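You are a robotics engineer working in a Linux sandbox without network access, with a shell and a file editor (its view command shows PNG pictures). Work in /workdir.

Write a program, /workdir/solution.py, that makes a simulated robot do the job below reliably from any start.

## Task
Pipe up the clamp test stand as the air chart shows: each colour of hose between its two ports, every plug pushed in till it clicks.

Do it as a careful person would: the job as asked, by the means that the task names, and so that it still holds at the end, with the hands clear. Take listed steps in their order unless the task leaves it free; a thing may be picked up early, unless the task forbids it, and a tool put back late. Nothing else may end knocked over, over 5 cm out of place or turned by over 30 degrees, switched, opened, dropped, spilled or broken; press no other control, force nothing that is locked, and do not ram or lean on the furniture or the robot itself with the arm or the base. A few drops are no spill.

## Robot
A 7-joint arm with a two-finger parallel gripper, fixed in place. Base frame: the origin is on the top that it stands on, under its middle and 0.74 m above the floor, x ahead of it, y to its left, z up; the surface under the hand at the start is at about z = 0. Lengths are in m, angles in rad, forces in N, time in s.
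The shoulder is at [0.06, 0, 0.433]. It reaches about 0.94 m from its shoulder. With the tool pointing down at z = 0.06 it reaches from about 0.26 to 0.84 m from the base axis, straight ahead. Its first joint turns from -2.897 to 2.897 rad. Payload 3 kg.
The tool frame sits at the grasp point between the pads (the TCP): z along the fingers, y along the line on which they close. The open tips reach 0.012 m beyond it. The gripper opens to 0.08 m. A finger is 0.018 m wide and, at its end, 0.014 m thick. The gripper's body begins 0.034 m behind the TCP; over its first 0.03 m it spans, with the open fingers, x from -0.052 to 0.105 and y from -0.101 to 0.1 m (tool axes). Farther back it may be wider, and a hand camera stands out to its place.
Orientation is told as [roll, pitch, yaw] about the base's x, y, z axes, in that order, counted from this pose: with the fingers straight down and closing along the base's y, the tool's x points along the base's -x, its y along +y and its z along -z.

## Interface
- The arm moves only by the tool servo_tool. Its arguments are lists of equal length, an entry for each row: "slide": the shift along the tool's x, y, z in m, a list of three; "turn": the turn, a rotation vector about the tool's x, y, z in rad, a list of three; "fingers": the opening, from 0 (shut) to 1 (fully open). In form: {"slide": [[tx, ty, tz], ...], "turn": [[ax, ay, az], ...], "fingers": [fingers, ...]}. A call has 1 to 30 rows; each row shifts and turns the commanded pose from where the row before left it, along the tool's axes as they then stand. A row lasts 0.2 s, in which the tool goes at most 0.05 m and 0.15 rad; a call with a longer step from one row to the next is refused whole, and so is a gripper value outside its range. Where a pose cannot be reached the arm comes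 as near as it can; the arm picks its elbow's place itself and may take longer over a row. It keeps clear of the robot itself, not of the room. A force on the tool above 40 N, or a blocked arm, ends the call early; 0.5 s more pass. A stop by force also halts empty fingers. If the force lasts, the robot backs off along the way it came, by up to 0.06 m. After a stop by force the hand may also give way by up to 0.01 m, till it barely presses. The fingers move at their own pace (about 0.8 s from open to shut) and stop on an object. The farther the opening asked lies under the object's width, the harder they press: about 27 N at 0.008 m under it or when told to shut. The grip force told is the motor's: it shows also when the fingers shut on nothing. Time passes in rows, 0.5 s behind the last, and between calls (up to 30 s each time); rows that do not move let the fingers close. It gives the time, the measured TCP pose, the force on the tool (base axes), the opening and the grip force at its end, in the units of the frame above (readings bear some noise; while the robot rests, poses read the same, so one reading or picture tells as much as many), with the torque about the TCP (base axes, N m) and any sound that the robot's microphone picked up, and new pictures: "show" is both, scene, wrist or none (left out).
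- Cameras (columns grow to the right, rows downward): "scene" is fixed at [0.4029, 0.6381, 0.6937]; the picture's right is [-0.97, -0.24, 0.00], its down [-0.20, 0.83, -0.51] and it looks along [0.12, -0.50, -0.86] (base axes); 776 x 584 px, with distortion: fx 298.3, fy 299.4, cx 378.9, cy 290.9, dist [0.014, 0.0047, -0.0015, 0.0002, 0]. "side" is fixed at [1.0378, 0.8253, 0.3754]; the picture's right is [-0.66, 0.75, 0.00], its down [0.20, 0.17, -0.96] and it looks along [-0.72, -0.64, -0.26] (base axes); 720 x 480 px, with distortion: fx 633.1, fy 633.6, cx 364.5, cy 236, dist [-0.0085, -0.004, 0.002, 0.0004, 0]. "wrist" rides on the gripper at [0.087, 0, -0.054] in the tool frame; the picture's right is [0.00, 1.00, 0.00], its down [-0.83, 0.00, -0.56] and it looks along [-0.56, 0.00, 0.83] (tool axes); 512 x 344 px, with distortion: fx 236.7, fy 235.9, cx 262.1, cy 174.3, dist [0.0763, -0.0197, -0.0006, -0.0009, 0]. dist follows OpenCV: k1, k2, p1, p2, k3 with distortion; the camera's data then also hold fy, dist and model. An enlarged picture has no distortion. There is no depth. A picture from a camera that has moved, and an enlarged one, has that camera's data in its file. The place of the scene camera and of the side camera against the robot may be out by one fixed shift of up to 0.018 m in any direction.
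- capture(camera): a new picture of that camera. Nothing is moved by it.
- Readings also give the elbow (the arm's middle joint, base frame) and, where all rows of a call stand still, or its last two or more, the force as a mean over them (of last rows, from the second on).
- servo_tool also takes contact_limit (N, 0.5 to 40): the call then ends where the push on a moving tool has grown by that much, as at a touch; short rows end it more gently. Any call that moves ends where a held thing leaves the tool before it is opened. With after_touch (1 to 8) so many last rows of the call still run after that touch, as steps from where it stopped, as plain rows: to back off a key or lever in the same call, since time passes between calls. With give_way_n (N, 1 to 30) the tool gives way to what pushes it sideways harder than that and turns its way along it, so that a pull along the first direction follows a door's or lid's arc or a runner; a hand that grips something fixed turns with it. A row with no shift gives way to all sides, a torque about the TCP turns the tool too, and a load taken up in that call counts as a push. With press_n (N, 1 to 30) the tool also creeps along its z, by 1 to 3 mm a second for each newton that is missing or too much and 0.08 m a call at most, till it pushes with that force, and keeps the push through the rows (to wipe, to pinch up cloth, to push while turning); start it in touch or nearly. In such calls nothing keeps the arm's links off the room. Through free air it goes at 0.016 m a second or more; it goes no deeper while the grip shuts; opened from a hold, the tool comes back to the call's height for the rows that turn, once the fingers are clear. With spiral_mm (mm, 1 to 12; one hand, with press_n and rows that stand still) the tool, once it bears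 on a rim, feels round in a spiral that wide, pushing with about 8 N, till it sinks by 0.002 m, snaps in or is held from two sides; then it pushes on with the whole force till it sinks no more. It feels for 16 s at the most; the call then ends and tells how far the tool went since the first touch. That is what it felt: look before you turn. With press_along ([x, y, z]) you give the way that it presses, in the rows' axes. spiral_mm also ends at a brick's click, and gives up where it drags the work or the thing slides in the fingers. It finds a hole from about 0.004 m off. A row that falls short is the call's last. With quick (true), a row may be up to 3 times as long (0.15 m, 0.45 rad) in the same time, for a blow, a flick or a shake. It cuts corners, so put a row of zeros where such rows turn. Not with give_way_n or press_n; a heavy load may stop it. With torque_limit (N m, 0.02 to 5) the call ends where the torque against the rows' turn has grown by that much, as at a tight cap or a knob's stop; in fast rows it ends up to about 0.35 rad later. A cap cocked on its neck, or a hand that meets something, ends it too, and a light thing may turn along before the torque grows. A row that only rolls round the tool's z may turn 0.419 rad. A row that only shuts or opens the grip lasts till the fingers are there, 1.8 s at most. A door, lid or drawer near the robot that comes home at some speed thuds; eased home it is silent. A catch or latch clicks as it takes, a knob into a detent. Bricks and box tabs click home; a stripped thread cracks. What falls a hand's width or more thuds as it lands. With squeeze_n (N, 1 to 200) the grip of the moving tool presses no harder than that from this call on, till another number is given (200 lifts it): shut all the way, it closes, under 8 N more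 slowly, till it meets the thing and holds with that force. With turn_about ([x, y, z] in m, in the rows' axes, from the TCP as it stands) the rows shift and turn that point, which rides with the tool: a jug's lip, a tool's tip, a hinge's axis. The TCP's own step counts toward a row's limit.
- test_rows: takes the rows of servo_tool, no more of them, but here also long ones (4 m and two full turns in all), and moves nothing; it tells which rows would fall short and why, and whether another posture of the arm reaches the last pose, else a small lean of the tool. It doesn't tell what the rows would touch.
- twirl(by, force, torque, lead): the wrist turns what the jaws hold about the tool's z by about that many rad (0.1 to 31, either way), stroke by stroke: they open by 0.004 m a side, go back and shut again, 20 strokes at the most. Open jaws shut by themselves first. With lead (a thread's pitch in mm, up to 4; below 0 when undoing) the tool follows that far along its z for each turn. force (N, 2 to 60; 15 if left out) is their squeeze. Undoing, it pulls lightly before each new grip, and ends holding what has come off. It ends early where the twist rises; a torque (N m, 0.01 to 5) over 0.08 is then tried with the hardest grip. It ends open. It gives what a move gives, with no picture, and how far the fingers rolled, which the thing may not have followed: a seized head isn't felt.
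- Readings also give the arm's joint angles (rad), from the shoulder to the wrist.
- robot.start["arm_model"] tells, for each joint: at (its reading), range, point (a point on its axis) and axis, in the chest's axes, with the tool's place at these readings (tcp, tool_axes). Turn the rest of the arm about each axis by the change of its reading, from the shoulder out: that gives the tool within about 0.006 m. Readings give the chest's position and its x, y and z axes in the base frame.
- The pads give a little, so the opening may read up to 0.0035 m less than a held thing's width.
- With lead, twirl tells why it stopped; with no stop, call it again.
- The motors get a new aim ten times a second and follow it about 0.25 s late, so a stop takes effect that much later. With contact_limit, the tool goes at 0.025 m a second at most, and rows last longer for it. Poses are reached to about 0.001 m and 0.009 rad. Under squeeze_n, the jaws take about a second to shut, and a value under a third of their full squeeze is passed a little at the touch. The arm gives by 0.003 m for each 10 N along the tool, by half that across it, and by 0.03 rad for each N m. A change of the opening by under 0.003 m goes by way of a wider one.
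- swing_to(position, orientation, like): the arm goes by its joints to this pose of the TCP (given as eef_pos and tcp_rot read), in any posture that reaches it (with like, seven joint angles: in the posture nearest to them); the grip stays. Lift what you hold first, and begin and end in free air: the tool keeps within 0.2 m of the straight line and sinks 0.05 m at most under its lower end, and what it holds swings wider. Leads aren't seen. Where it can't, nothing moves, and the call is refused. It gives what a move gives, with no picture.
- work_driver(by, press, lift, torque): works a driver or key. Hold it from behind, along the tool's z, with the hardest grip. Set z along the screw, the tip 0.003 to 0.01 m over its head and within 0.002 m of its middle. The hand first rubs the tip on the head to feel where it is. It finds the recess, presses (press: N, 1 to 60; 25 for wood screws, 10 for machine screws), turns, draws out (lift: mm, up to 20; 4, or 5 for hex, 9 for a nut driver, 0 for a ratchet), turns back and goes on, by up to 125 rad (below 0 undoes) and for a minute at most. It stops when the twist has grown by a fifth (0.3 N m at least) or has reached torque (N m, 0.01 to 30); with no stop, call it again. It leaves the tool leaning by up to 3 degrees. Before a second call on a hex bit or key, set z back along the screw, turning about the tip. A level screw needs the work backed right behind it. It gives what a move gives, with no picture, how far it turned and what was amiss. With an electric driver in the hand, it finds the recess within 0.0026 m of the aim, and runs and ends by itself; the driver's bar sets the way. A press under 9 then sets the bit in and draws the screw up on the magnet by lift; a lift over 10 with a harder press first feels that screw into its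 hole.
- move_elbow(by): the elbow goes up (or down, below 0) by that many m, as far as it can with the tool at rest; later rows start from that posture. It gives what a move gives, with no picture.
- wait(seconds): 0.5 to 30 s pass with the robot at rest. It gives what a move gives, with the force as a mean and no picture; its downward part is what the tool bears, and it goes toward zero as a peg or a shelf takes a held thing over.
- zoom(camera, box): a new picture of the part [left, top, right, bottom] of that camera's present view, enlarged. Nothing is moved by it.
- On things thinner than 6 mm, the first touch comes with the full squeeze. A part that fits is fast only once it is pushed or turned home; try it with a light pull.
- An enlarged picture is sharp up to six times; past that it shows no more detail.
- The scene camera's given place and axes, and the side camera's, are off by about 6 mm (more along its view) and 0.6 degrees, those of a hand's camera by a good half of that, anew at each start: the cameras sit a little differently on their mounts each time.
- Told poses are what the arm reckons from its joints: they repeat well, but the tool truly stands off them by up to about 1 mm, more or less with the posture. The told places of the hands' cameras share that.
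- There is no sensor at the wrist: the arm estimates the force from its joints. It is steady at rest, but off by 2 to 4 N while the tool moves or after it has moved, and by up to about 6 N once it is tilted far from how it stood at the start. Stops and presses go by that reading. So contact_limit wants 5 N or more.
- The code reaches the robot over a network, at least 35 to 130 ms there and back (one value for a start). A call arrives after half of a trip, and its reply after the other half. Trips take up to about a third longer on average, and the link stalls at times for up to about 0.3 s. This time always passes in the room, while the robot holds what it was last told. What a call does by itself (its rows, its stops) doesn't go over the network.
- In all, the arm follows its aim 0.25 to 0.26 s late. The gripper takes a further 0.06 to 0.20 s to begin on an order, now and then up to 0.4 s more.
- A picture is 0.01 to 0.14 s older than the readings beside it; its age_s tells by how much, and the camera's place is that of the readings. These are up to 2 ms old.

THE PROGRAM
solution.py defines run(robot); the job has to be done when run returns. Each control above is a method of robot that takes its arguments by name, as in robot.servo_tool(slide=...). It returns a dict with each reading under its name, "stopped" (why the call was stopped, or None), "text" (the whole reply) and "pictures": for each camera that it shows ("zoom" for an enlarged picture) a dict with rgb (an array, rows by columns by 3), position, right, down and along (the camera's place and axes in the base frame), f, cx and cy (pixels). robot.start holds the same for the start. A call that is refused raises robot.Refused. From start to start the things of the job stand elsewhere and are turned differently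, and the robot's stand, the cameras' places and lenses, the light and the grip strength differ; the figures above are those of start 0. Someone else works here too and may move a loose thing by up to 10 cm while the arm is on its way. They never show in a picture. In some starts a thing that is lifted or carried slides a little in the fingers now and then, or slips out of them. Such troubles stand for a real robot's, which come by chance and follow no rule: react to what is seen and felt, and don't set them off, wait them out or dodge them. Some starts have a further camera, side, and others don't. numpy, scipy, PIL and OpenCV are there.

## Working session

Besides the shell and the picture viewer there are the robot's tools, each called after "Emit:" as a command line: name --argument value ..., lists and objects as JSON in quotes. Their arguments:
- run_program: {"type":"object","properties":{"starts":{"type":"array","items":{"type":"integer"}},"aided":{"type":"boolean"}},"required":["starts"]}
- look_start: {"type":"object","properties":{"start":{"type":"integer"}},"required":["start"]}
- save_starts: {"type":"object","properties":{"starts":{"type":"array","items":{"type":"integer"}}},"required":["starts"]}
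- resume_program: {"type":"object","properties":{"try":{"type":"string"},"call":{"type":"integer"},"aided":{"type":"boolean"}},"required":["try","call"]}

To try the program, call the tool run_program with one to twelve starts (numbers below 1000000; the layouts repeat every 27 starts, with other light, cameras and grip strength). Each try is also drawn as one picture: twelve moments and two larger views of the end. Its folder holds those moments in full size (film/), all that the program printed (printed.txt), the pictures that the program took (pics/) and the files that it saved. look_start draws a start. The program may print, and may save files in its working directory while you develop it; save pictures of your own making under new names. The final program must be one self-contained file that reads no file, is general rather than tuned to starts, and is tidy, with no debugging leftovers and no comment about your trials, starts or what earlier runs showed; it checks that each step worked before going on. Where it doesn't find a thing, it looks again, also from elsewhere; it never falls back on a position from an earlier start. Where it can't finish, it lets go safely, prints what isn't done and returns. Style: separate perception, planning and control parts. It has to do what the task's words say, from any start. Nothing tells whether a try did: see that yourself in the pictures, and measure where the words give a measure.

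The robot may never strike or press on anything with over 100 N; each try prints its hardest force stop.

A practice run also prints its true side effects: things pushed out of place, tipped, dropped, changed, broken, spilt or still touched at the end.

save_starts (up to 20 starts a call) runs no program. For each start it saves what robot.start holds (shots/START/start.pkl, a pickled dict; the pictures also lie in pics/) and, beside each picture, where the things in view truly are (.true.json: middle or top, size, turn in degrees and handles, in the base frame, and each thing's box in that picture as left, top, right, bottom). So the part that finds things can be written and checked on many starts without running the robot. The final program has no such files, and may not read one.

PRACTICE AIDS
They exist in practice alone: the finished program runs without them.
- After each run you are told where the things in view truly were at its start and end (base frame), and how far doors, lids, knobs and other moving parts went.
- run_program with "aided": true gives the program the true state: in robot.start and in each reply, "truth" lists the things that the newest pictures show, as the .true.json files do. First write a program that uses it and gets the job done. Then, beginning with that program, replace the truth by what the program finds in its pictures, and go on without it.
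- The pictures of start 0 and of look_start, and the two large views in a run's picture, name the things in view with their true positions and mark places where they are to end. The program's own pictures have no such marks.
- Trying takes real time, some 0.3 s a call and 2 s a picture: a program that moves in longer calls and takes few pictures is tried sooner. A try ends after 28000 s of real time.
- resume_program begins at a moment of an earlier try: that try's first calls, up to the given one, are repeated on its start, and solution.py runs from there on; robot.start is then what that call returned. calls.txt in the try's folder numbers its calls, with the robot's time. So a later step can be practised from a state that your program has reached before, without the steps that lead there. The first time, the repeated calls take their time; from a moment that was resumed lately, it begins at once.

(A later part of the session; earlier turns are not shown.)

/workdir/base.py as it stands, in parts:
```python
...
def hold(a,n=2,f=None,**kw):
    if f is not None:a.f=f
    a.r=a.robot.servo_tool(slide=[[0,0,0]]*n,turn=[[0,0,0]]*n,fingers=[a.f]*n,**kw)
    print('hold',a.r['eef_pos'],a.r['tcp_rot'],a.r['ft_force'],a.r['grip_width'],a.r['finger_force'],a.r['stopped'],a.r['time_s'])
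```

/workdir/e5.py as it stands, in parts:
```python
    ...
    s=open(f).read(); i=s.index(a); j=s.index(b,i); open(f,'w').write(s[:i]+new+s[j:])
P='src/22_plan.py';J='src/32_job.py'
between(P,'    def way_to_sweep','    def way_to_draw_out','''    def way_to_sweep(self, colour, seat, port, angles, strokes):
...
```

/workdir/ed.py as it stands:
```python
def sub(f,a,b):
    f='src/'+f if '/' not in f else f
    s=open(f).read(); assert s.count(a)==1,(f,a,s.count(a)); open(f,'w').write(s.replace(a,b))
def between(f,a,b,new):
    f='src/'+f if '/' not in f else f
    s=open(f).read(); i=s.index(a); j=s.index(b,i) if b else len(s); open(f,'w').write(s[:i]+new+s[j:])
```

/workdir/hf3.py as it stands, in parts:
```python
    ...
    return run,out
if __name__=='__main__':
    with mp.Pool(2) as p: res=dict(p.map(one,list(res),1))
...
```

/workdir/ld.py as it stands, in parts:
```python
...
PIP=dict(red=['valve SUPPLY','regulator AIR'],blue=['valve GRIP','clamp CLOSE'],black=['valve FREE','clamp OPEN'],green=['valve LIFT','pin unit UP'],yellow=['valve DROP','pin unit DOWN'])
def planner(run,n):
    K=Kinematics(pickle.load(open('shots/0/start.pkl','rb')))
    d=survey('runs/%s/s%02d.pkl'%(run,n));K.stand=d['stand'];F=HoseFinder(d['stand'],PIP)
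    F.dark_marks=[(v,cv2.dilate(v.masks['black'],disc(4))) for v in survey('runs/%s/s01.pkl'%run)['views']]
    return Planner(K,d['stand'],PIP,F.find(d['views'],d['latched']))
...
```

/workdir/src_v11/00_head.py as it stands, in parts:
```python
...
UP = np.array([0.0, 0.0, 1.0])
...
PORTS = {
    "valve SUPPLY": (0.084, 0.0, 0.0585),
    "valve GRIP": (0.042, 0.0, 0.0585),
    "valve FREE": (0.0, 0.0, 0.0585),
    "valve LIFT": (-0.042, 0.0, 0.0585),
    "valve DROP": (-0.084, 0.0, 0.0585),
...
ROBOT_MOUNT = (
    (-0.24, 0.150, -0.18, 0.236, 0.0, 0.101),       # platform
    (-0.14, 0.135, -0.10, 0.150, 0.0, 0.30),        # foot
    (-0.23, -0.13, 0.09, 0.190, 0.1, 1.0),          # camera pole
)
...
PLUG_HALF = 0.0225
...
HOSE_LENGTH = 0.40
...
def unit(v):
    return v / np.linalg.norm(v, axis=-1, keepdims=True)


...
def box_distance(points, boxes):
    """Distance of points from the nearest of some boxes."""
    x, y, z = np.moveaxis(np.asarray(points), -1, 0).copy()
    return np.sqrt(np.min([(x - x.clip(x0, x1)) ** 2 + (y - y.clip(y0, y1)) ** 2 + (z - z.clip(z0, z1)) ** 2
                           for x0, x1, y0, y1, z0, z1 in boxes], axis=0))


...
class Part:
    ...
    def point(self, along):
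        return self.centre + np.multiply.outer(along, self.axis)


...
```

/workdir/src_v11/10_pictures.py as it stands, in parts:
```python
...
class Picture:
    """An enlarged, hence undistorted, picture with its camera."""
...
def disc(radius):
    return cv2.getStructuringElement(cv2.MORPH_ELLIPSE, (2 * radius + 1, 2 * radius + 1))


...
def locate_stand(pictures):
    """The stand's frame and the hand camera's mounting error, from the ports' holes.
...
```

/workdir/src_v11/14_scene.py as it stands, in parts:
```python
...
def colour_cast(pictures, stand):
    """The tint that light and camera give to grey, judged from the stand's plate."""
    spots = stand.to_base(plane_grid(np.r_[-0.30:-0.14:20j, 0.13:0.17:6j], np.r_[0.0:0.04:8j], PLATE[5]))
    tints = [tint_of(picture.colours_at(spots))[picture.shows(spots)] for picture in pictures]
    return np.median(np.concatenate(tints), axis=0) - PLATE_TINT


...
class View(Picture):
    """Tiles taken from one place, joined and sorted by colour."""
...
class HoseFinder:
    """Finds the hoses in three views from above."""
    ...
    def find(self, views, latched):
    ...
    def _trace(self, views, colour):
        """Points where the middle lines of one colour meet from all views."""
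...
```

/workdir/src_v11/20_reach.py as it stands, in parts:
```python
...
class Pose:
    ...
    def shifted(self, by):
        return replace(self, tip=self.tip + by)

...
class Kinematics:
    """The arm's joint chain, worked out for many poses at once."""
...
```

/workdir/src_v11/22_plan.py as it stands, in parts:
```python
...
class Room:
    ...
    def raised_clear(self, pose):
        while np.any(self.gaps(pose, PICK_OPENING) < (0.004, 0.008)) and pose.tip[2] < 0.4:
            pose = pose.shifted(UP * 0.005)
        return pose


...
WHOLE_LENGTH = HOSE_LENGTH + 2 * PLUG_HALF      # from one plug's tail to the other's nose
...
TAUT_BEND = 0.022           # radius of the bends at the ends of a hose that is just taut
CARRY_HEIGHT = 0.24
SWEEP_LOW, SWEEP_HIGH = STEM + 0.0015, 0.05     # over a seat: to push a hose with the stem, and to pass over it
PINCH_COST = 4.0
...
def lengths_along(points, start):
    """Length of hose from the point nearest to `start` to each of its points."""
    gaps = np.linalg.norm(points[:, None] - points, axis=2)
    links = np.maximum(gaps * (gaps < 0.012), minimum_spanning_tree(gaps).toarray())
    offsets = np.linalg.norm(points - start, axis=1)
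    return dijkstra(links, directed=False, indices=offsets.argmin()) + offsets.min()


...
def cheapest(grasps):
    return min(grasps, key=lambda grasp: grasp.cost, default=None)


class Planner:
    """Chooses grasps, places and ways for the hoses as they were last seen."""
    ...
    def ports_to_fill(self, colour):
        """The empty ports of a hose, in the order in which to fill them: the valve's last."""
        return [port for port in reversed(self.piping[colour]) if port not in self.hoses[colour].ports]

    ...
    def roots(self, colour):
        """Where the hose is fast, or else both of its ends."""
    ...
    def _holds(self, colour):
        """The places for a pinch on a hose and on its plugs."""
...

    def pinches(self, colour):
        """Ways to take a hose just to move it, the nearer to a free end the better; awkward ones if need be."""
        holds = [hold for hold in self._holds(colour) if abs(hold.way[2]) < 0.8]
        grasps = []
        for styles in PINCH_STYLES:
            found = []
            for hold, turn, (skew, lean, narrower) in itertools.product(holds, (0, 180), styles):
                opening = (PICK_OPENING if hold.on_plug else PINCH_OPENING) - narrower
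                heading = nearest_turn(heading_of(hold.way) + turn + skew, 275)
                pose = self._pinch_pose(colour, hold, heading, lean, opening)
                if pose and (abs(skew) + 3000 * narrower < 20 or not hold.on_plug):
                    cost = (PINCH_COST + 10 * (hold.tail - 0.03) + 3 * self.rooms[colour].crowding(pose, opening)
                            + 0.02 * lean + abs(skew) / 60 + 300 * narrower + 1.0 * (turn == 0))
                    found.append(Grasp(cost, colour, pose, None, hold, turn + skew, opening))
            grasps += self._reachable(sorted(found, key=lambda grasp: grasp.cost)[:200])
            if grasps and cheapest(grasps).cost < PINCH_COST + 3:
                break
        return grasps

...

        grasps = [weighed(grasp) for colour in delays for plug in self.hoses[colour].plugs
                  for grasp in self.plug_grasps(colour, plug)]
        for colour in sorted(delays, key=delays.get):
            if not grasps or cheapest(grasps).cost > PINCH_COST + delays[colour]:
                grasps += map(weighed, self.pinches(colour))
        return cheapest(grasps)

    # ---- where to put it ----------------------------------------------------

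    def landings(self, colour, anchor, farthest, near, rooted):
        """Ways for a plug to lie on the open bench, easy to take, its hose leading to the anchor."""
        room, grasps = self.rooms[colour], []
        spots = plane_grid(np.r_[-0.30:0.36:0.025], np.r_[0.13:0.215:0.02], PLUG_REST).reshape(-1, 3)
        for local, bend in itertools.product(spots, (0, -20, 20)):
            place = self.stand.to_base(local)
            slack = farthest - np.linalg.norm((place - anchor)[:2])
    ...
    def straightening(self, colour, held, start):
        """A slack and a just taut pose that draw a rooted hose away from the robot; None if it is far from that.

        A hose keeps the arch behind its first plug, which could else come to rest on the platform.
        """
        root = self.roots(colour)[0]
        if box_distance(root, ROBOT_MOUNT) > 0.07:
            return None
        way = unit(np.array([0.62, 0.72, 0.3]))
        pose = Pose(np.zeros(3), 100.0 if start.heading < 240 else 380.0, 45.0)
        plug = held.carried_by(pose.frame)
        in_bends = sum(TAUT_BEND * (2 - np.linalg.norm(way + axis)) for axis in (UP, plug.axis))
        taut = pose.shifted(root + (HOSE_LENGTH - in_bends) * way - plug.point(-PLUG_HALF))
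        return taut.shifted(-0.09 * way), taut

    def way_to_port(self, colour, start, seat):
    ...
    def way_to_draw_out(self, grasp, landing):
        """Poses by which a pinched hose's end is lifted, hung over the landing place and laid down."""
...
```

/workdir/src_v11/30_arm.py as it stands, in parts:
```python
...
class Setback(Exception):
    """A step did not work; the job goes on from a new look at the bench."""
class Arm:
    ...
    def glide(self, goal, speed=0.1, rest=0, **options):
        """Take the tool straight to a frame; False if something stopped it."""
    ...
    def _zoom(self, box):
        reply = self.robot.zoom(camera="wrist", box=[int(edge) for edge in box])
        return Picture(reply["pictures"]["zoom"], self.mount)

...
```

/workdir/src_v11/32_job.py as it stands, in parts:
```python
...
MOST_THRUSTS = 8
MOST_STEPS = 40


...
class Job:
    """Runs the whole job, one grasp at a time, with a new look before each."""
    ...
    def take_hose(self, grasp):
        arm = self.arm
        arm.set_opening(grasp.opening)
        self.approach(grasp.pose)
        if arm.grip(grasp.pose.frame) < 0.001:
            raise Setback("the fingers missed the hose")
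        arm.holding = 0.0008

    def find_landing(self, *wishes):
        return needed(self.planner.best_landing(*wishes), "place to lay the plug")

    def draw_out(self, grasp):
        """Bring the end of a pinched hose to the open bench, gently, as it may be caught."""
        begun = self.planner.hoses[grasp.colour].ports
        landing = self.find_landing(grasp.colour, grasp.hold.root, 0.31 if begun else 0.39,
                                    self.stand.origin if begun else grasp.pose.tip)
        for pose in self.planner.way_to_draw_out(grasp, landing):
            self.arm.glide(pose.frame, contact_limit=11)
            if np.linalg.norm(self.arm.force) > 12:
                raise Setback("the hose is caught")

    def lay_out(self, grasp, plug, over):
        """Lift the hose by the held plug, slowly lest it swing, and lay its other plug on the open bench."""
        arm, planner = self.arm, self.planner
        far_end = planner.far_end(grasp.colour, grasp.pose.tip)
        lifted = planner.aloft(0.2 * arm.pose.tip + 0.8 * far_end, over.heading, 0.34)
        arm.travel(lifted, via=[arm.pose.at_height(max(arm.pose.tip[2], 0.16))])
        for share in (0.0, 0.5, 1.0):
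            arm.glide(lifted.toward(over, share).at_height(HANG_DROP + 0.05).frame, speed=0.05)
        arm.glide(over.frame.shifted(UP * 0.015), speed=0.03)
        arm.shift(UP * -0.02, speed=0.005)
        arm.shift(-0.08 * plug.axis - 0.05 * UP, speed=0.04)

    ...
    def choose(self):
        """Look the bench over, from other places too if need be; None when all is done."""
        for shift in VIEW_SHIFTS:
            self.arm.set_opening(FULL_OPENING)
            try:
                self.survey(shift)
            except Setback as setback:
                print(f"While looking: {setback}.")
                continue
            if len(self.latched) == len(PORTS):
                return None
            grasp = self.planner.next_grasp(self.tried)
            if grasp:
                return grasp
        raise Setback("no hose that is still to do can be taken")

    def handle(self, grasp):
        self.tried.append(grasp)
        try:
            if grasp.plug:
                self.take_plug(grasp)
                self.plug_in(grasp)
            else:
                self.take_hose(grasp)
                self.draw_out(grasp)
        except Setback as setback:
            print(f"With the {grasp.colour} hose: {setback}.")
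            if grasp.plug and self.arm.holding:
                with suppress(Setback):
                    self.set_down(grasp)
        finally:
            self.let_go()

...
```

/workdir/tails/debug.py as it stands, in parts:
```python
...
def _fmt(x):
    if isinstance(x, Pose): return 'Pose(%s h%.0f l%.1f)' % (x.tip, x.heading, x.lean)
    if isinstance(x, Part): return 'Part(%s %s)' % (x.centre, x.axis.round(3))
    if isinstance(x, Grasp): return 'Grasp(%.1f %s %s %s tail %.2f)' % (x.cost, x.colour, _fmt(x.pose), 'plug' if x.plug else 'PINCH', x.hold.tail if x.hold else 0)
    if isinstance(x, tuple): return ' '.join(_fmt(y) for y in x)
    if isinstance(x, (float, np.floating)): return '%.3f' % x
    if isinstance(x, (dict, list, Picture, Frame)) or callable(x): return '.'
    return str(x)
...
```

View /workdir/v/a.jpg

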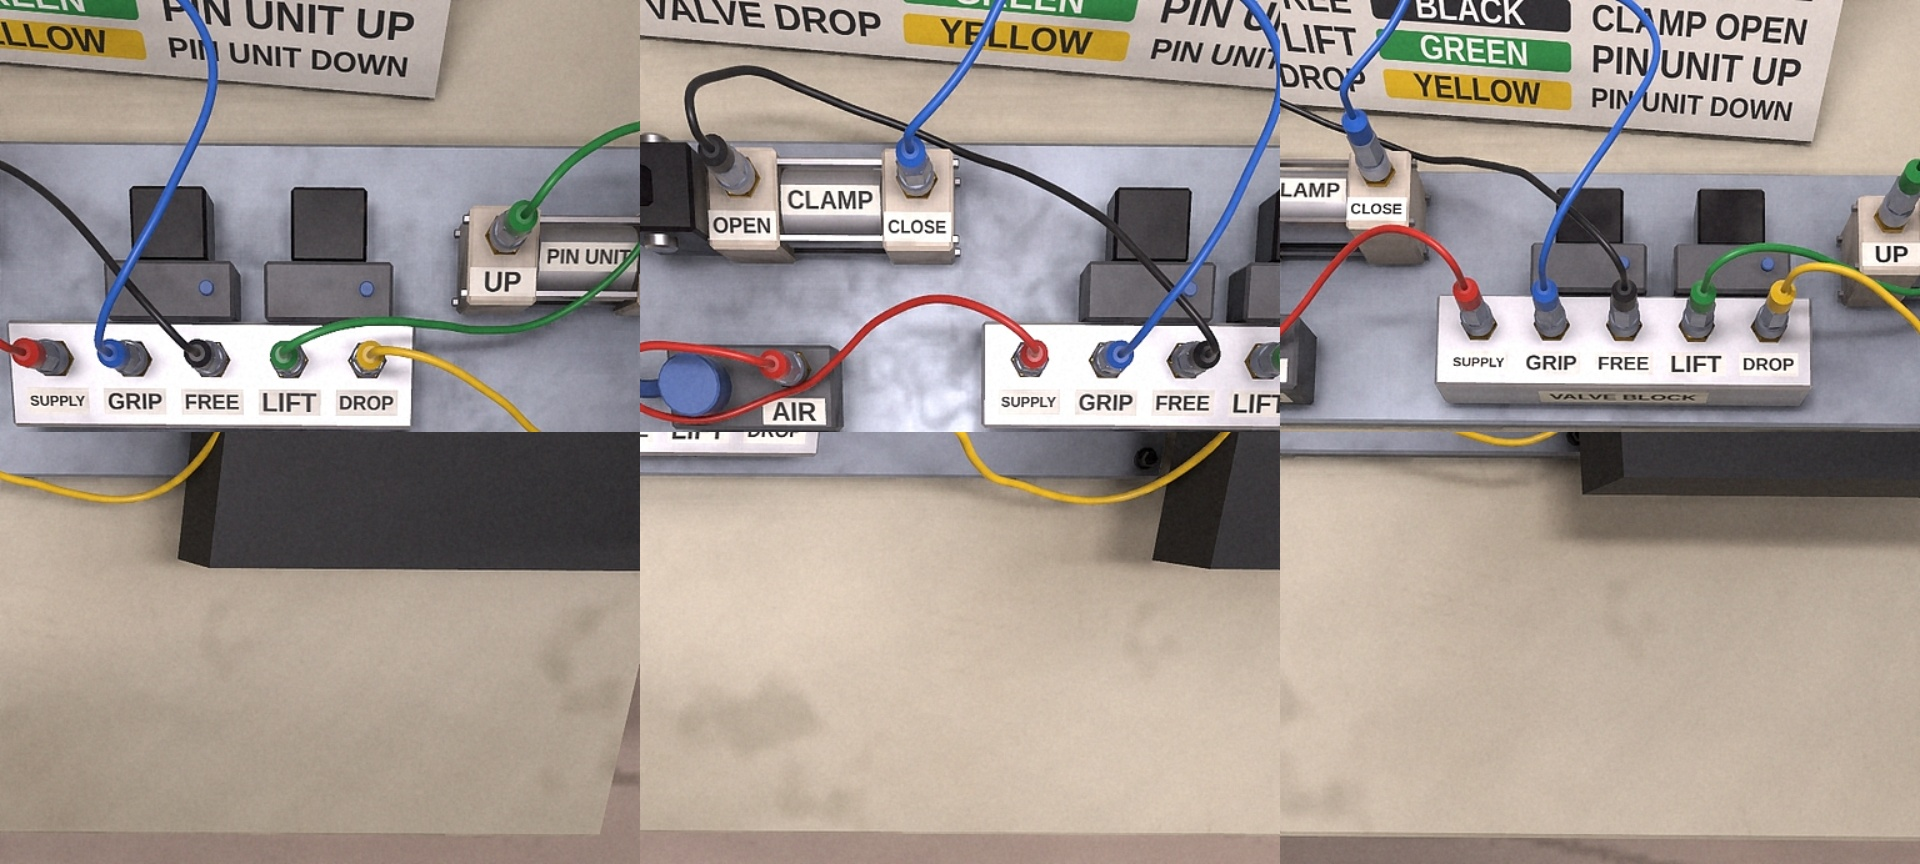

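View /workdir/runs/041_start219/film/11_1108s.png

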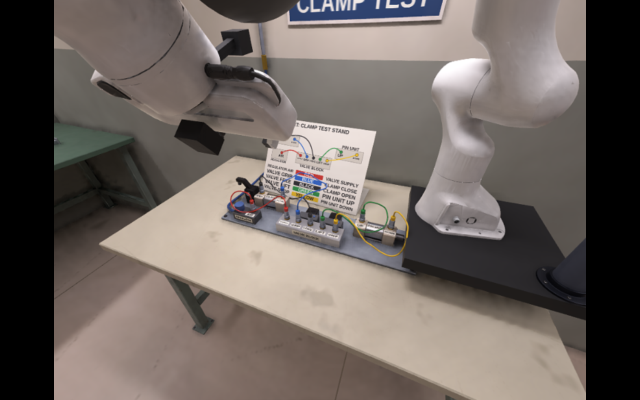

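```bash
cd /workdir && cat ld.py; cat tails/resume.py; cat tails/debug.py; cat ed.py; ls runs | tail -75 | tr '\n' ' '; nproc
```

```text
from sol import *
import pickle,glob,sys,time
np.set_printoptions(precision=2,suppress=True,linewidth=220)
def pic(d,mount):
    d=dict(d);d['rgb']=cv2.imdecode(d['rgb'],1);return Picture(d,mount)
def fit(f):
    d=pickle.load(open(f,'rb'));d['p']=pic(d['pic'],d['mount']);d['part']=Part(**d['part']);d['guess']=Part(**d['guess']);d['aim']=Frame(**d['aim']);return d
def survey(f):
    d=pickle.load(open(f,'rb'));d['stand']=Frame(**d['stand']);d['views']=[View([pic(t,d['mount']) for t in T],d['cast']) for T in d['tiles']];return d
PIP=dict(red=['valve SUPPLY','regulator AIR'],blue=['valve GRIP','clamp CLOSE'],black=['valve FREE','clamp OPEN'],green=['valve LIFT','pin unit UP'],yellow=['valve DROP','pin unit DOWN'])
def planner(run,n):
    K=Kinematics(pickle.load(open('shots/0/start.pkl','rb')))
    d=survey('runs/%s/s%02d.pkl'%(run,n));K.stand=d['stand'];F=HoseFinder(d['stand'],PIP)
    F.dark_marks=[(v,cv2.dilate(v.masks['black'],disc(4))) for v in survey('runs/%s/s01.pkl'%run)['views']]
    return Planner(K,d['stand'],PIP,F.find(d['views'],d['latched']))
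def gs(g): return g and '%.1f %s %s h%.0f l%.0f %s tail %.2f turn %.0f'%(g.cost,g.colour,g.pose.tip.round(3).tolist(),g.pose.heading,g.pose.lean,'plug' if g.plug else 'pinch',g.hold.tail if g.hold else 0,g.turn)

class _R:
    def __init__(s, r, start): s._r=r; s.start=start
    def __getattr__(s, n): return getattr(s._r, n)
def run(robot):
    RUN,N,FIT,colour,port,heading='028_start148',15,62,'red','valve SUPPLY',84.
    def pic(d,mount):
        d=dict(d);d['rgb']=cv2.imdecode(d['rgb'],1);return Picture(d,mount)
    def survey(n):
        d=pickle.load(open('/workdir/runs/%s/s%02d.pkl'%(RUN,n),'rb'));d['stand']=Frame(**d['stand']);d['views']=[View([pic(t,d['mount']) for t in T],d['cast']) for T in d['tiles']];return d
    st=dict(robot.start); st['pictures']=robot.capture(camera='wrist')['pictures']
    K=Kinematics(pickle.load(open('/workdir/shots/0/start.pkl','rb')))
    globals()['Kinematics']=lambda s:K
    job=Job(_R(robot,st)); arm=job.arm; d=survey(N)
    job.stand=K.stand=d['stand']; arm.mount=d['mount']; job.cast=d['cast']; job.latched=d['latched']
    job.piping=dict(red=['valve SUPPLY','regulator AIR'],blue=['valve GRIP','clamp CLOSE'],black=['valve FREE','clamp OPEN'],green=['valve LIFT','pin unit UP'],yellow=['valve DROP','pin unit DOWN'])
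    F=job.finder=HoseFinder(job.stand,job.piping)
    F.dark_marks=[(v,cv2.dilate(v.masks['black'],disc(4))) for v in survey(1)['views']]
    job.planner=Planner(K,job.stand,job.piping,_find0(F,d['views'],job.latched))
    f=pickle.load(open('/workdir/runs/%s/f%03d.pkl'%(RUN,FIT),'rb'))
    job.held=Part(**f['part']).within(Frame(**f['aim'])); arm.opening=0; arm.holding=.008
    job.insert(colour,port,heading); job.latched.add(port); job.let_go()
    for _ in range(2):
        g=job.choose()
        if g is None: print('done'); return
        job.handle(g)


# ---- debug tail
import pickle, time, traceback, os
np.set_printoptions(precision=4, suppress=True, linewidth=250)
_F = open('log.txt', 'w'); _N = [0]; _J = []; _CALLS=[0]
def _log(*a):
    print('%6.1f c%d' % (_J[0].arm.reading['time_s'] if _J else 0, _CALLS[0]), *a, file=_F); _F.flush()
def _pd(p): return dict(rgb=cv2.imencode('.png', p.rgb.astype(np.uint8))[1], f=p.f, cx=p.middle[0], cy=p.middle[1], position=p.told.origin, right=p.told.axes[:, 0], down=p.told.axes[:, 1], along=p.told.axes[:, 2])
def _fmt(x):
    if isinstance(x, Pose): return 'Pose(%s h%.0f l%.1f)' % (x.tip, x.heading, x.lean)
    if isinstance(x, Part): return 'Part(%s %s)' % (x.centre, x.axis.round(3))
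    if isinstance(x, Grasp): return 'Grasp(%.1f %s %s %s tail %.2f)' % (x.cost, x.colour, _fmt(x.pose), 'plug' if x.plug else 'PINCH', x.hold.tail if x.hold else 0)
    if isinstance(x, tuple): return ' '.join(_fmt(y) for y in x)
    if isinstance(x, (float, np.floating)): return '%.3f' % x
    if isinstance(x, (dict, list, Picture, Frame)) or callable(x): return '.'
    return str(x)
def _wrap(cls, name, before=False):
    f = getattr(cls, name)
    def g(self, *a, **k):
        if before: _log('>', name)
        try: r = f(self, *a, **k)
        except Setback as e:
            _log('!!', name, e); raise
        if not before: _log('<', name, _fmt(a), '->', _fmt(r))
        return r
    setattr(cls, name, g)
for _n in ['take_plug', 'take_hose', 'lay_out', 'set_down', 'let_go', 'draw_out', 'plug_in']: _wrap(Job, _n, True)
for _n in ['sight', 'enter', 'find_landing']: _wrap(Job, _n)
for _n in ['next_grasp', 'first_seat', 'second_seat']: _wrap(Planner, _n)
_move0 = Arm._move
def _move(self, control, goal, **k):
    def c(**k):
        try: r = control(**k)
        except self.robot.Refused as e:
            _log('REFUSED', str(e)[:150], goal.origin, k.get('like') and np.round(k['like'],2)); raise
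        _CALLS[0]+=1; self.reading = r; p = self.kinematics.pose_of(self.measured(), self.angles)
        off=np.linalg.norm(p.tip-goal.origin)
        _log('   ', 'swing' if 'like' in k else 'servo', r['eef_pos'], 'h%.0f l%.0f' % (p.heading, p.lean), 'F', r['ft_force'], 'w', r['grip_width'], ('ELBOW %s'%r['elbow'] if self.kinematics.stand is not None and self.kinematics.stand.to_local(r['elbow'])[1]<-.24 else ''), 'OFF %.3f'%off if off>.012 else '', 'STOP ' + str(r['stopped'])[:110] if r['stopped'] else '', *[l[:110] for l in r['text'].splitlines() if 'heard' in l or 'short' in l or 'reach' in l])
        return r
    return _move0(self, c, goal, **k)
Arm._move = _move
def _truth(tag):
    arm=_J[0].arm
    if 'truth' in arm.robot.start:
        _CALLS[0]+=1; c=_J[0].tried[-1].colour
        for t in arm.robot.capture(camera='scene')['truth']:
            if t['name']==c+' air plug': _log('truth', tag, t['centre'], 'tool', (1000*arm.measured().to_local(t['centre'])).round(1), t.get('yaw'), t.get('tilt'))
_lay0=Job.lay_out
def _lay(self, *a):
    r=_lay0(self, *a); _truth('hang'); return r
Job.lay_out=_lay
_zoom0=Arm._zoom
def _zoom(self,box):
    _CALLS[0]+=1; return _zoom0(self,box)
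Arm._zoom=_zoom
_fit0 = EdgeFitter.fit
def _fit(self, guesses, *a, **k):
    part, q = _fit0(self, guesses, *a, **k); p = self.picture; _N[0] += 1; arm = _J[0].arm
    im = p.rgb.astype(np.uint8)[:, :, ::-1].copy()
    for u, v in p.project(self.edges_of(part, p.eye)):
        m = (u + v) / 2; cv2.line(im, tuple(np.int32((u + m) * 8)), tuple(np.int32((v + m) * 8)), (255, 0, 255), 1, cv2.LINE_AA, 4)
    cv2.putText(im, '%d t%.0f q%.2f' % (_N[0], arm.reading['time_s'], q), (5, 20), 0, .6, (0, 255, 255), 2)
    cv2.imwrite('f%03d.jpg' % _N[0], im)
    h = part.within(arm.aim)
    _log('fit', _N[0], self.edges_of.__name__, 'q%.2f' % q, _fmt(part), 'moved', (part.centre - guesses[0].centre) * 1000, 'tool', (h.centre * 1000).round(1), 'ang %.1f %.1f' % (np.degrees(np.arctan2(h.axis[0], h.axis[2])), np.degrees(h.axis[1])))
    pickle.dump(dict(pic=_pd(p), mount=arm.mount, kind=self.edges_of.__name__, part=vars(part), guess=vars(guesses[0 if k else len(guesses)//2]), q=q, aim=vars(arm.aim), holding=arm.holding), open('f%03d.pkl' % _N[0], 'wb'))
    return part, q
EdgeFitter.fit = _fit
_T = []; _wide0 = Arm.wide_pictures
def _wide(self, *a):
    _T.append(_wide0(self, *a)); del _T[:-3]; return _T[-1]
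Arm.wide_pictures = _wide
_find0 = HoseFinder.find; _S = [0]
def _find(self, views, latched):
    H = _find0(self, views, latched); v = views[-1]; _S[0] += 1
    BGR = dict(red=(0, 0, 255), blue=(255, 80, 0), black=(255, 0, 255), green=(0, 255, 0), yellow=(0, 255, 255))
    im = v.rgb[:, :, ::-1].astype(np.uint8).copy()
    cv2.putText(im, '%d t%.0f' % (_S[0], _J[0].arm.reading['time_s']), (160, 60), 0, 1.2, (0, 0, 255), 3)
    cv2.imwrite('r%02d.jpg' % _S[0], im)
    for c, h in H.items():
        for p, u in zip(h.points[::2], v.project(h.points[::2])): cv2.circle(im, tuple(np.int32(u)), 1, BGR[c], 1)
        for p in h.plugs:
            a, b = v.project(p.point(np.array([-.015, .0225]))); cv2.arrowedLine(im, tuple(np.int32(a)), tuple(np.int32(b)), (255, 255, 255), 2)
        if len(h.ports)<2: _log('survey', _S[0], c, len(h.points), h.ports or '', h.under or '', *['%s h%.0f t%.0f' % (p.centre.round(3), heading_of(p.axis), np.degrees(np.arcsin(p.axis[2]))) for p in h.plugs])
    cv2.imwrite('s%02d.jpg' % _S[0], im)
    pickle.dump(dict(tiles=[[_pd(p) for p in t] for t in _T], mount=_J[0].arm.mount, stand=vars(self.stand), cast=_J[0].cast, latched=set(_J[0].latched)), open('s%02d.pkl' % _S[0], 'wb'))
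    return H
HoseFinder.find = _find
_init0 = Job.__init__
def _init(self, robot):
    _init0(self, robot); _J.append(self)
Job.__init__ = _init
MOST_STEPS = 28
def sub(f,a,b):
    f='src/'+f if '/' not in f else f
    s=open(f).read(); assert s.count(a)==1,(f,a,s.count(a)); open(f,'w').write(s.replace(a,b))
def between(f,a,b,new):
    f='src/'+f if '/' not in f else f
    s=open(f).read(); i=s.index(a); j=s.index(b,i) if b else len(s); open(f,'w').write(s[:i]+new+s[j:])
021_start39 022_start16 023_start20 024_start110 024_start112 024_start113 024_start115 024_start116 024_start117 024_start119 024_start121 024_start127 024_start132 024_start133 024_start134 025_start112 026_start127 027_start21 028_start139 028_start141 028_start143 028_start145 028_start146 028_start148 028_start151 028_start155 028_start156 029_start148 030_start148 031_start148 032_start148 033_start148 034_start162 034_start163 034_start164 034_start165 034_start167 034_start169 034_start171 034_start174 034_start175 034_start176 036_start163 036_start177 036_start178 036_start179 036_start180 036_start181 036_start182 036_start183 036_start184 036_start185 037_start177 038_start177 039_start177 040_start177 040_start186 040_start187 040_start188 040_start190 040_start193 040_start195 040_start197 040_start199 040_start204 041_start206 041_start207 041_start208 041_start209 041_start210 041_start211 041_start212 041_start216 041_start218 041_start219 2
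```

```bash
cd /workdir && cat > endview.py <<'E'
from ld import *
import json,sol
def zooms(run):
    return sorted(glob.glob('runs/%s/pics/*_zoom.png'%run),key=lambda s:int(s.split('/')[-1].split('_')[0]))
def zp(f,mount=np.zeros(6)):
    j=json.load(open(f.replace('.png','.json')))
    j=j.get('camera',j) if isinstance(j.get('camera'),dict) else j
    j['rgb']=cv2.imread(f)[:,:,::-1]
    return Picture(j,mount)
def load(run):
    fs=zooms(run)
    P=[zp(f) for f in fs[:20]]
    stand,mount=locate_stand(P); cast=colour_cast(P[:18],stand)
    V=lambda fs:[View([zp(f,mount) for f in fs[k:k+6]],cast) for k in (0,6,12)]
    return stand,mount,cast,V(fs[26:44]),V(fs[-18:])
if __name__=='__main__':
    out={}
    for r in sorted(glob.glob('runs/0[234]*')):
        run=r.split('/')[1]
        if run[:3] not in ('020','021','024','028','034','036','040','041'): continue
        try: stand,mount,cast,v0,v1=load(run)
        except Exception as e: print(run,'ERR',repr(e)[:80]); continue
        F=HoseFinder(stand,PIP);F.dark_marks=[(v,cv2.dilate(v.masks['black'],disc(4))) for v in v0]
        M=sol.ROBOT_MOUNT; sol.ROBOT_MOUNT=M[2:]
        T={c:F._trace(v1,c) for c in ('yellow','green')}
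        sol.ROBOT_MOUNT=M
        out[run]=(stand.origin,T)
        print(run,stand.origin.round(3).tolist(),*[(c,len(t),round(1000*box_distance(t,M).min()),t[box_distance(t,M).argmin()].round(3).tolist()) for c,t in T.items() if len(t)],flush=True)
    pickle.dump(out,open('ends.pkl','wb'))
E
cat runs/041_start219/pics/894_zoom.json | head -c 600; timeout 560 python endview.py
```

```text
{"position": [0.4295, 0.3376, 0.5188], "right": [-1.0, -0.0015, -0.0001], "down": [-0.0015, 0.995, -0.0999], "along": [0.0002, -0.0999, -0.995], "f": 669.7, "cx": -174.6, "cy": 158.1, "age_s": 0.049}020_start10 [0.48, 0.177, 0.0] ('yellow', 181, 23, [0.173, 0.176, 0.092]) ('green', 185, 102, [0.252, 0.07, 0.032])
020_start12 [0.43, 0.178, 0.0] ('yellow', 227, 36, [0.181, 0.139, 0.12]) ('green', 240, 80, [0.23, 0.128, 0.08])
020_start33 [0.481, 0.127, 0.0] ('yellow', 182, 20, [0.17, 0.075, 0.066]) ('green', 153, 114, [0.264, 0.052, 0.054])
020_start54 [0.43, 0.128, 0.0] ('yellow', 197, 10, [0.159, 0.126, 0.106]) ('green', 184, 60, [0.21, 0.066, 0.056])
020_start57 [0.429, 0.126, 0.0] ('yellow', 222, 16, [0.164, 0.123, 0.108]) ('green', 120, 80, [0.23, 0.08, 0.056])
020_start82 [0.43, 0.176, 0.0] ('yellow', 174, 12, [0.162, 0.173, 0.08]) ('green', 212, 50, [0.2, 0.123, 0.08])
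021_start13 [0.43, 0.176, 0.0] ('green', 218, 181, [0.192, 0.412, 0.008])
021_start14 [0.429, 0.176, 0.0] ('yellow', 211, 9, [0.159, 0.168, 0.098]) ('green', 148, 58, [0.208, 0.131, 0.056])
021_start15 [0.481, 0.127, 0.0] ('yellow', 189, 61, [0.211, 0.089, 0.108]) ('green', 230, 105, [0.255, 0.036, 0.07])
021_start16 [0.48, 0.127, 0.0] ('yellow', 158, 57, [0.207, 0.059, 0.07]) ('green', 176, 118, [0.268, 0.059, 0.056])
021_start17 [0.479, 0.127, 0.0] ('yellow', 207, 37, [0.187, 0.091, 0.07]) ('green', 188, 103, [0.253, 0.039, 0.07])
021_start18 [0.48, 0.127, 0.0] ('yellow', 232, 34, [0.184, 0.074, 0.072]) ('green', 131, 108, [0.258, 0.057, 0.056])
021_start20 [0.431, 0.177, 0.0] ('yellow', 196, 33, [0.18, 0.139, 0.116]) ('green', 120, 114, [0.264, 0.162, 0.074])
021_start21 [0.479, 0.128, 0.0] ('yellow', 211, 39, [0.189, 0.088, 0.074]) ('green', 160, 101, [0.251, 0.036, 0.08])
021_start22 [0.431, 0.177, 0.0] ('yellow', 210, 5, [0.155, 0.172, 0.102]) ('green', 171, 83, [0.233, 0.151, 0.04])
021_start23 [0.429, 0.177, 0.0] ('yellow', 175, 57, [0.207, 0.148, 0.098]) ('green', 208, 55, [0.203, 0.139, 0.116])
021_start24 [0.479, 0.127, 0.0] ('yellow', 197, 58, [0.208, 0.056, 0.092]) ('green', 155, 28, [0.08, 0.264, 0.006])
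021_start39 [0.43, 0.178, 0.0] ('yellow', 187, 28, [0.177, 0.143, 0.108]) ('green', 167, 82, [0.232, 0.15, 0.034])
024_start110 [0.481, 0.127, 0.0] ('yellow', 171, 21, [0.171, 0.068, 0.078]) ('green', 220, 113, [0.263, 0.079, 0.062])
024_start112 [0.481, 0.178, 0.0] ('yellow', 139, 69, [0.219, 0.12, 0.066]) ('green', 149, 131, [0.281, 0.102, 0.042])
024_start113 [0.48, 0.177, 0.0] ('yellow', 213, 42, [0.192, 0.132, 0.074]) ('green', 159, 110, [0.26, 0.086, 0.06])
024_start115 [0.48, 0.126, 0.0] ('yellow', 208, 36, [0.186, 0.093, 0.088]) ('green', 186, 107, [0.257, 0.072, 0.056])
024_start116 [0.479, 0.177, 0.0] ('yellow', 78, 248, [0.393, 0.286, 0.006]) ('green', 31, 189, [0.243, 0.401, 0.008])
024_start117 [0.48, 0.127, 0.0] ('yellow', 198, 45, [0.195, 0.095, 0.072]) ('green', 165, 102, [0.252, 0.036, 0.074])
024_start119 [0.48, 0.127, 0.0] ('yellow', 93, 265, [0.415, 0.231, 0.008]) ('green', 80, 88, [0.125, 0.324, 0.006])
024_start121 [0.43, 0.177, 0.0] ('yellow', 200, 23, [0.173, 0.182, 0.074]) ('green', 180, 82, [0.232, 0.152, 0.034])
024_start127 [0.48, 0.076, 0.0] ('yellow', 179, 50, [0.2, 0.03, 0.09]) ('green', 203, 119, [0.269, 0.005, 0.068])
024_start132 [0.48, 0.127, 0.0] ('yellow', 176, 23, [0.173, 0.047, 0.028]) ('green', 180, 144, [0.294, 0.056, 0.056])
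024_start133 [0.48, 0.176, 0.0] ('yellow', 195, 79, [0.229, 0.076, 0.094]) ('green', 149, 148, [0.298, 0.118, 0.062])
024_start134 [0.481, 0.177, 0.0] ('yellow', 205, 28, [0.178, 0.103, 0.082]) ('green', 156, 115, [0.265, 0.07, 0.034])
028_start139 [0.48, 0.177, 0.0] ('yellow', 160, 50, [0.2, 0.104, 0.078]) ('green', 176, 128, [0.278, 0.152, 0.038])
028_start141 [0.48, 0.127, 0.0] ('yellow', 195, 24, [0.174, 0.078, 0.076]) ('green', 149, 109, [0.259, 0.063, 0.056])
028_start143 [0.479, 0.176, 0.0] ('yellow', 214, 40, [0.19, 0.139, 0.06]) ('green', 164, 106, [0.256, 0.105, 0.056])
028_start145 [0.48, 0.178, 0.0] ('yellow', 191, 40, [0.19, 0.129, 0.086]) ('green', 178, 107, [0.257, 0.078, 0.078])
028_start146 [0.48, 0.127, 0.0] ('yellow', 168, 48, [0.198, 0.085, 0.058]) ('green', 162, 109, [0.259, 0.054, 0.06])
028_start148 [0.43, 0.177, 0.0] ('yellow', 188, 27, [0.177, 0.149, 0.102]) ('green', 185, 94, [0.244, 0.126, 0.06])
028_start151 [0.48, 0.127, 0.0] ('yellow', 137, 49, [0.199, 0.053, 0.074]) ('green', 143, 116, [0.266, 0.037, 0.056])
028_start155 [0.429, 0.176, 0.0] ('yellow', 215, 1, [0.151, 0.177, 0.068]) ('green', 177, 65, [0.215, 0.15, 0.036])
028_start156 [0.48, 0.127, 0.0] ('yellow', 160, 28, [0.178, 0.076, 0.076]) ('green', 182, 105, [0.255, 0.034, 0.068])
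034_start162 [0.43, 0.127, 0.0] ('yellow', 230, 37, [0.187, 0.066, 0.092]) ('green', 176, 108, [0.258, 0.058, 0.076])
034_start163 [0.43, 0.176, 0.0] ('yellow', 186, 15, [0.164, 0.162, 0.104]) ('green', 224, 119, [0.269, 0.111, 0.106])
034_start164 [0.48, 0.127, 0.0] ('yellow', 202, 36, [0.186, 0.087, 0.074]) ('green', 166, 123, [0.273, 0.107, 0.036])
034_start165 [0.431, 0.127, 0.0] ('yellow', 217, 0, [0.145, 0.121, 0.098]) ('green', 243, 52, [0.196, 0.097, 0.124])
034_start167 [0.48, 0.176, 0.0] ('yellow', 191, 29, [0.179, 0.114, 0.078]) ('green', 144, 125, [0.275, 0.154, 0.044])
034_start169 [0.481, 0.128, 0.0] ('yellow', 207, 44, [0.194, 0.094, 0.092]) ('green', 186, 125, [0.275, 0.101, 0.06])
034_start171 [0.479, 0.127, 0.0] ('yellow', 205, 41, [0.191, 0.085, 0.082]) ('green', 170, 125, [0.275, 0.105, 0.032])
034_start174 [0.431, 0.177, 0.0] ('yellow', 223, 5, [0.155, 0.166, 0.098]) ('green', 184, 96, [0.246, 0.149, 0.04])
034_start175 [0.43, 0.177, 0.0] ('yellow', 188, 24, [0.174, 0.164, 0.086]) ('green', 181, 76, [0.226, 0.155, 0.048])
034_start176 [0.43, 0.177, 0.0] ('yellow', 191, 5, [0.155, 0.173, 0.102]) ('green', 165, 84, [0.234, 0.164, 0.03])
036_start163 [0.43, 0.176, 0.0] ('yellow', 244, 34, [0.181, 0.133, 0.114]) ('green', 204, 100, [0.25, 0.106, 0.062])
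036_start177 [0.48, 0.127, 0.0] ('yellow', 228, 457, [0.6, 0.314, 0.008]) ('green', 256, 187, [0.287, 0.363, 0.008])
036_start178 [0.481, 0.128, 0.0] ('yellow', 187, 59, [0.209, 0.061, 0.056]) ('green', 175, 149, [0.299, 0.021, 0.072])
036_start179 [0.481, 0.126, 0.0] ('yellow', 180, 38, [0.188, 0.083, 0.082]) ('green', 125, 128, [0.278, 0.107, 0.03])
036_start180 [0.481, 0.126, 0.0] ('yellow', 165, 25, [0.175, 0.078, 0.078]) ('green', 184, 114, [0.264, 0.024, 0.048])
036_start181 [0.48, 0.077, 0.0] ('yellow', 213, 38, [0.188, 0.025, 0.078]) ('green', 173, 113, [0.263, 0.007, 0.056])
036_start182 [0.43, 0.177, 0.0] ('yellow', 176, 18, [0.167, 0.163, 0.102]) ('green', 172, 90, [0.24, 0.123, 0.056])
036_start183 [0.48, 0.128, 0.0] ('yellow', 203, 38, [0.188, 0.077, 0.072]) ('green', 172, 121, [0.271, 0.102, 0.038])
036_start184 [0.43, 0.178, 0.0] ('yellow', 242, 32, [0.181, 0.166, 0.11]) ('green', 167, 62, [0.212, 0.111, 0.056])
036_start185 [0.429, 0.176, 0.0] ('yellow', 179, 21, [0.168, 0.157, 0.112]) ('green', 167, 76, [0.226, 0.15, 0.038])
040_start177 [0.48, 0.127, 0.0] ('yellow', 244, 38, [0.188, 0.098, 0.06]) ('green', 178, 113, [0.263, 0.062, 0.056])
040_start186 [0.478, 0.127, 0.0] ('yellow', 206, 35, [0.185, 0.067, 0.072]) ('green', 159, 134, [0.284, 0.107, 0.048])
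040_start187 [0.48, 0.177, 0.0] ('yellow', 203, 73, [0.223, 0.055, 0.074]) ('green', 159, 134, [0.284, 0.149, 0.042])
040_start188 [0.48, 0.178, 0.0] ('yellow', 207, 37, [0.187, 0.131, 0.06]) ('green', 156, 107, [0.257, 0.073, 0.034])
040_start190 [0.429, 0.178, 0.0] ('yellow', 215, 0, [0.149, 0.176, 0.1]) ('green', 186, 57, [0.207, 0.134, 0.058])
040_start193 [0.479, 0.177, 0.0] ('yellow', 191, 86, [0.235, 0.091, 0.114]) ('green', 131, 136, [0.286, 0.164, 0.048])
040_start195 [0.479, 0.127, 0.0] ('yellow', 192, 34, [0.184, 0.096, 0.082]) ('green', 163, 119, [0.269, 0.057, 0.056])
040_start197 [0.48, 0.177, 0.0] ('yellow', 206, 41, [0.191, 0.127, 0.066]) ('green', 167, 113, [0.263, 0.08, 0.064])
040_start199 [0.479, 0.177, 0.0] ('yellow', 194, 42, [0.192, 0.137, 0.054]) ('green', 150, 131, [0.281, 0.159, 0.034])
040_start204 [0.48, 0.126, 0.0] ('yellow', 221, 86, [0.233, 0.043, 0.124]) ('green', 170, 111, [0.261, 0.025, 0.066])
041_start206 [0.48, 0.127, 0.0] ('yellow', 176, 20, [0.17, 0.107, 0.078]) ('green', 145, 133, [0.283, 0.069, 0.056])
041_start207 [0.479, 0.126, 0.0] ('yellow', 171, 21, [0.171, 0.072, 0.072]) ('green', 157, 117, [0.267, 0.1, 0.04])
041_start208 [0.48, 0.077, 0.0] ('yellow', 181, 38, [0.188, 0.029, 0.07]) ('green', 157, 117, [0.267, -0.014, 0.056])
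041_start209 [0.43, 0.176, 0.0] ('yellow', 211, 13, [0.163, 0.172, 0.076]) ('green', 162, 80, [0.23, 0.151, 0.042])
041_start210 [0.48, 0.127, 0.0] ('yellow', 137, 29, [0.179, 0.075, 0.084]) ('green', 132, 120, [0.27, 0.062, 0.056])
041_start211 [0.43, 0.178, 0.0] ('yellow', 251, 28, [0.177, 0.161, 0.108]) ('green', 171, 63, [0.213, 0.09, 0.064])
041_start212 [0.43, 0.177, 0.0] ('yellow', 216, 26, [0.174, 0.16, 0.11]) ('green', 196, 41, [0.191, 0.149, 0.088])
041_start216 [0.43, 0.126, 0.0] ('yellow', 219, 37, [0.187, 0.066, 0.088]) ('green', 189, 97, [0.247, 0.052, 0.082])
041_start218 [0.481, 0.127, 0.0] ('yellow', 201, 38, [0.188, 0.089, 0.08]) ('green', 169, 114, [0.264, 0.05, 0.054])
041_start219 [0.43, 0.127, 0.0] ('yellow', 215, 0, [0.145, 0.14, 0.1]) ('green', 154, 51, [0.201, 0.045, 0.068])
```

```bash
cd /workdir && python - <<'E'
from ed import *
sub('22_plan.py','''CARRY_HEIGHT = 0.24
''','''AWAY_FROM_ROBOT = unit(np.array([0.62, 0.72, 0.3]))
CARRY_HEIGHT = 0.24
''')
sub('22_plan.py','''    def pinches(self, colour):
        """Ways to take a hose just to move it, the nearer to a free end the better; awkward ones if need be."""
        holds = [hold for hold in self._holds(colour) if abs(hold.way[2]) < 0.8]
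''','''    def pinches(self, colour, least_tail=0.0):
        """Ways to take a hose just to move it, the nearer to a free end the better; awkward ones if need be."""
        holds = [hold for hold in self._holds(colour) if abs(hold.way[2]) < 0.8 and hold.tail > least_tail]
''')
sub('22_plan.py','''    # ---- where to put it ---''','''    def against_robot(self):
        """The colours of the finished hoses that lie against the robot's platform."""
        return [colour for colour, hose in self.hoses.items()
                if len(hose.ports) == 2 and box_distance(self.roots(colour)[0], ROBOT_MOUNT) < 0.15
                and np.any(box_distance(hose.points, ROBOT_MOUNT) < 0.006)]

    def tidying_grasp(self):
        """A pinch near the middle of such a hose, or None."""
        return cheapest([grasp for colour in self.against_robot() for grasp in self.pinches(colour, WHOLE_LENGTH / 2)])

    # ---- where to put it ---''')
sub('22_plan.py','''        way = unit(np.array([0.62, 0.72, 0.3]))
''','')
sub('22_plan.py','''np.linalg.norm(way + axis)) for axis in (UP, plug.axis))
        taut = pose.shifted(root + (HOSE_LENGTH - in_bends) * way - plug.point(-PLUG_HALF))
        return taut.shifted(-0.09 * way), taut
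''','''np.linalg.norm(AWAY_FROM_ROBOT + axis)) for axis in (UP, plug.axis))
        taut = pose.shifted(root + (HOSE_LENGTH - in_bends) * AWAY_FROM_ROBOT - plug.point(-PLUG_HALF))
        return taut.shifted(-0.09 * AWAY_FROM_ROBOT), taut

    def way_aside(self, grasp):
        """Poses by which the pinched loop of a finished hose is lifted and drawn away from the robot."""
        tip = grasp.hold.root + 0.85 * (WHOLE_LENGTH - grasp.hold.tail) * AWAY_FROM_ROBOT
        return [self.rooms[grasp.colour].raised_clear(pose)
                for pose in (grasp.pose.shifted(UP * 0.04), replace(grasp.pose, tip=tip))]
''')
sub('32_job.py','''MOST_STEPS = 40
''','''MOST_TUGS = 3
MOST_STEPS = 40
''')
between('32_job.py','    def draw_out(self, grasp):','    def lay_out(','''    def draw_along(self, way):
        """Move a pinched hose gently, as it may be caught."""
        for pose in way:
            self.arm.glide(pose.frame, contact_limit=11)
            if np.linalg.norm(self.arm.force) > 12:
                raise Setback("the hose is caught")

    def draw_out(self, grasp):
        """Bring the end of a pinched hose to the open bench."""
        begun = self.planner.hoses[grasp.colour].ports
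        landing = self.find_landing(grasp.colour, grasp.hold.root, 0.31 if begun else 0.39,
                                    self.stand.origin if begun else grasp.pose.tip)
        self.draw_along(self.planner.way_to_draw_out(grasp, landing))

''')
sub('32_job.py','''            if len(self.latched) == len(PORTS):
                return None
''','''            if len(self.latched) == len(PORTS):
                return self.planner.tidying_grasp() if len(self.tried) < MOST_TUGS else None
''')
sub('32_job.py','''            else:
                self.take_hose(grasp)
                self.draw_out(grasp)
''','''            elif self.planner.ports_to_fill(grasp.colour):
                self.take_hose(grasp)
                self.draw_out(grasp)
            else:
                self.take_hose(grasp)
                self.draw_along(self.planner.way_aside(grasp))
''')
E
cat > tails/tidy.py <<'E'

import glob, json
class _R:
    def __init__(s, r, start): s._r=r; s.start=start
    def __getattr__(s, n): return getattr(s._r, n)
def run(robot):
    RUN=open('/workdir/RUN').read().strip()
    fs=sorted(glob.glob('/workdir/runs/%s/pics/*_zoom.png'%RUN),key=lambda s:int(s.split('/')[-1].split('_')[0]))
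    def zp(f,mount=np.zeros(6)):
        j=json.load(open(f.replace('.png','.json')));j['rgb']=cv2.imread(f)[:,:,::-1];return Picture(j,mount)
    P=[zp(f) for f in fs[:20]]
    stand,mount=locate_stand(P); cast=colour_cast(P[:18],stand)
    st=dict(robot.start); st['pictures']=robot.capture(camera='wrist')['pictures']
    K=Kinematics(pickle.load(open('/workdir/shots/0/start.pkl','rb')))
    globals()['Kinematics']=lambda s:K
    job=Job(_R(robot,st)); arm=job.arm
    job.stand=K.stand=stand; arm.mount=mount; job.cast=cast; job.latched=set(PORTS)
    job.piping=dict(red=['valve SUPPLY','regulator AIR'],blue=['valve GRIP','clamp CLOSE'],black=['valve FREE','clamp OPEN'],green=['valve LIFT','pin unit UP'],yellow=['valve DROP','pin unit DOWN'])
    F=job.finder=HoseFinder(job.stand,job.piping)
    F.dark_marks=[(v,cv2.dilate(v.masks['black'],disc(4))) for v in [View([zp(f,mount) for f in fs[k:k+6]],cast) for k in (26,32,38)]]
    for _ in range(5):
        g=job.choose()
        t=job.planner.hoses['yellow'].points; d=box_distance(t,ROBOT_MOUNT); print('gap',d.min(),t[d.argmin()],_fmt(g))
        if g is None: print('done'); return
        job.handle(g)
E
./build.sh tails/debug.py tails/tidy.py; echo 041_start219 > RUN
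cat > tidy_off.py <<'E'
from endview import *
K=Kinematics(pickle.load(open('shots/0/start.pkl','rb')))
for run in sys.argv[1:]:
    stand,mount,cast,v0,v1=load(run);K.stand=stand
    F=HoseFinder(stand,PIP);F.dark_marks=[(v,cv2.dilate(v.masks['black'],disc(4))) for v in v0]
    P=Planner(K,stand,PIP,F.find(v1,set(PORTS)))
    t=time.time();g=P.tidying_grasp()
    h=P.hoses['yellow'];L=lengths_along(h.points,P.roots('yellow')[0])
    print(run,P.against_robot(),gs(g),g and [p.tip.round(3).tolist() for p in P.way_aside(g)],'L %.3f'%L.max(),'n',len(P.pinches('yellow',WHOLE_LENGTH/2)),'%.1fs'%(time.time()-t))
E
python tidy_off.py 041_start219 021_start22 028_start155 034_start165 034_start174 034_start176 040_start190 021_start14 020_start54
```

```text
041_start219 ['yellow'] 7.2 yellow [0.213, 0.18, 0.075] h167 l25 pinch tail 0.23 turn 180 [[0.213, 0.18, 0.115], [0.3, 0.196, 0.157]] L 0.367 n 24 1.7s
021_start22 ['yellow'] None None L 0.382 n 0 1.0s
028_start155 ['yellow'] None None L 0.367 n 0 1.8s
034_start165 ['yellow'] 8.1 yellow [0.215, 0.161, 0.059] h182 l25 pinch tail 0.23 turn 195 [[0.215, 0.161, 0.099], [0.301, 0.196, 0.157]] L 0.382 n 4 1.2s
034_start174 ['yellow'] None None L 0.376 n 0 0.4s
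034_start176 ['yellow'] None None L 0.370 n 0 0.5s
040_start190 ['yellow'] None None L 0.383 n 0 1.0s
021_start14 [] None None L 0.385 n 0 0.8s
020_start54 [] None None L 0.375 n 0 0.3s
```

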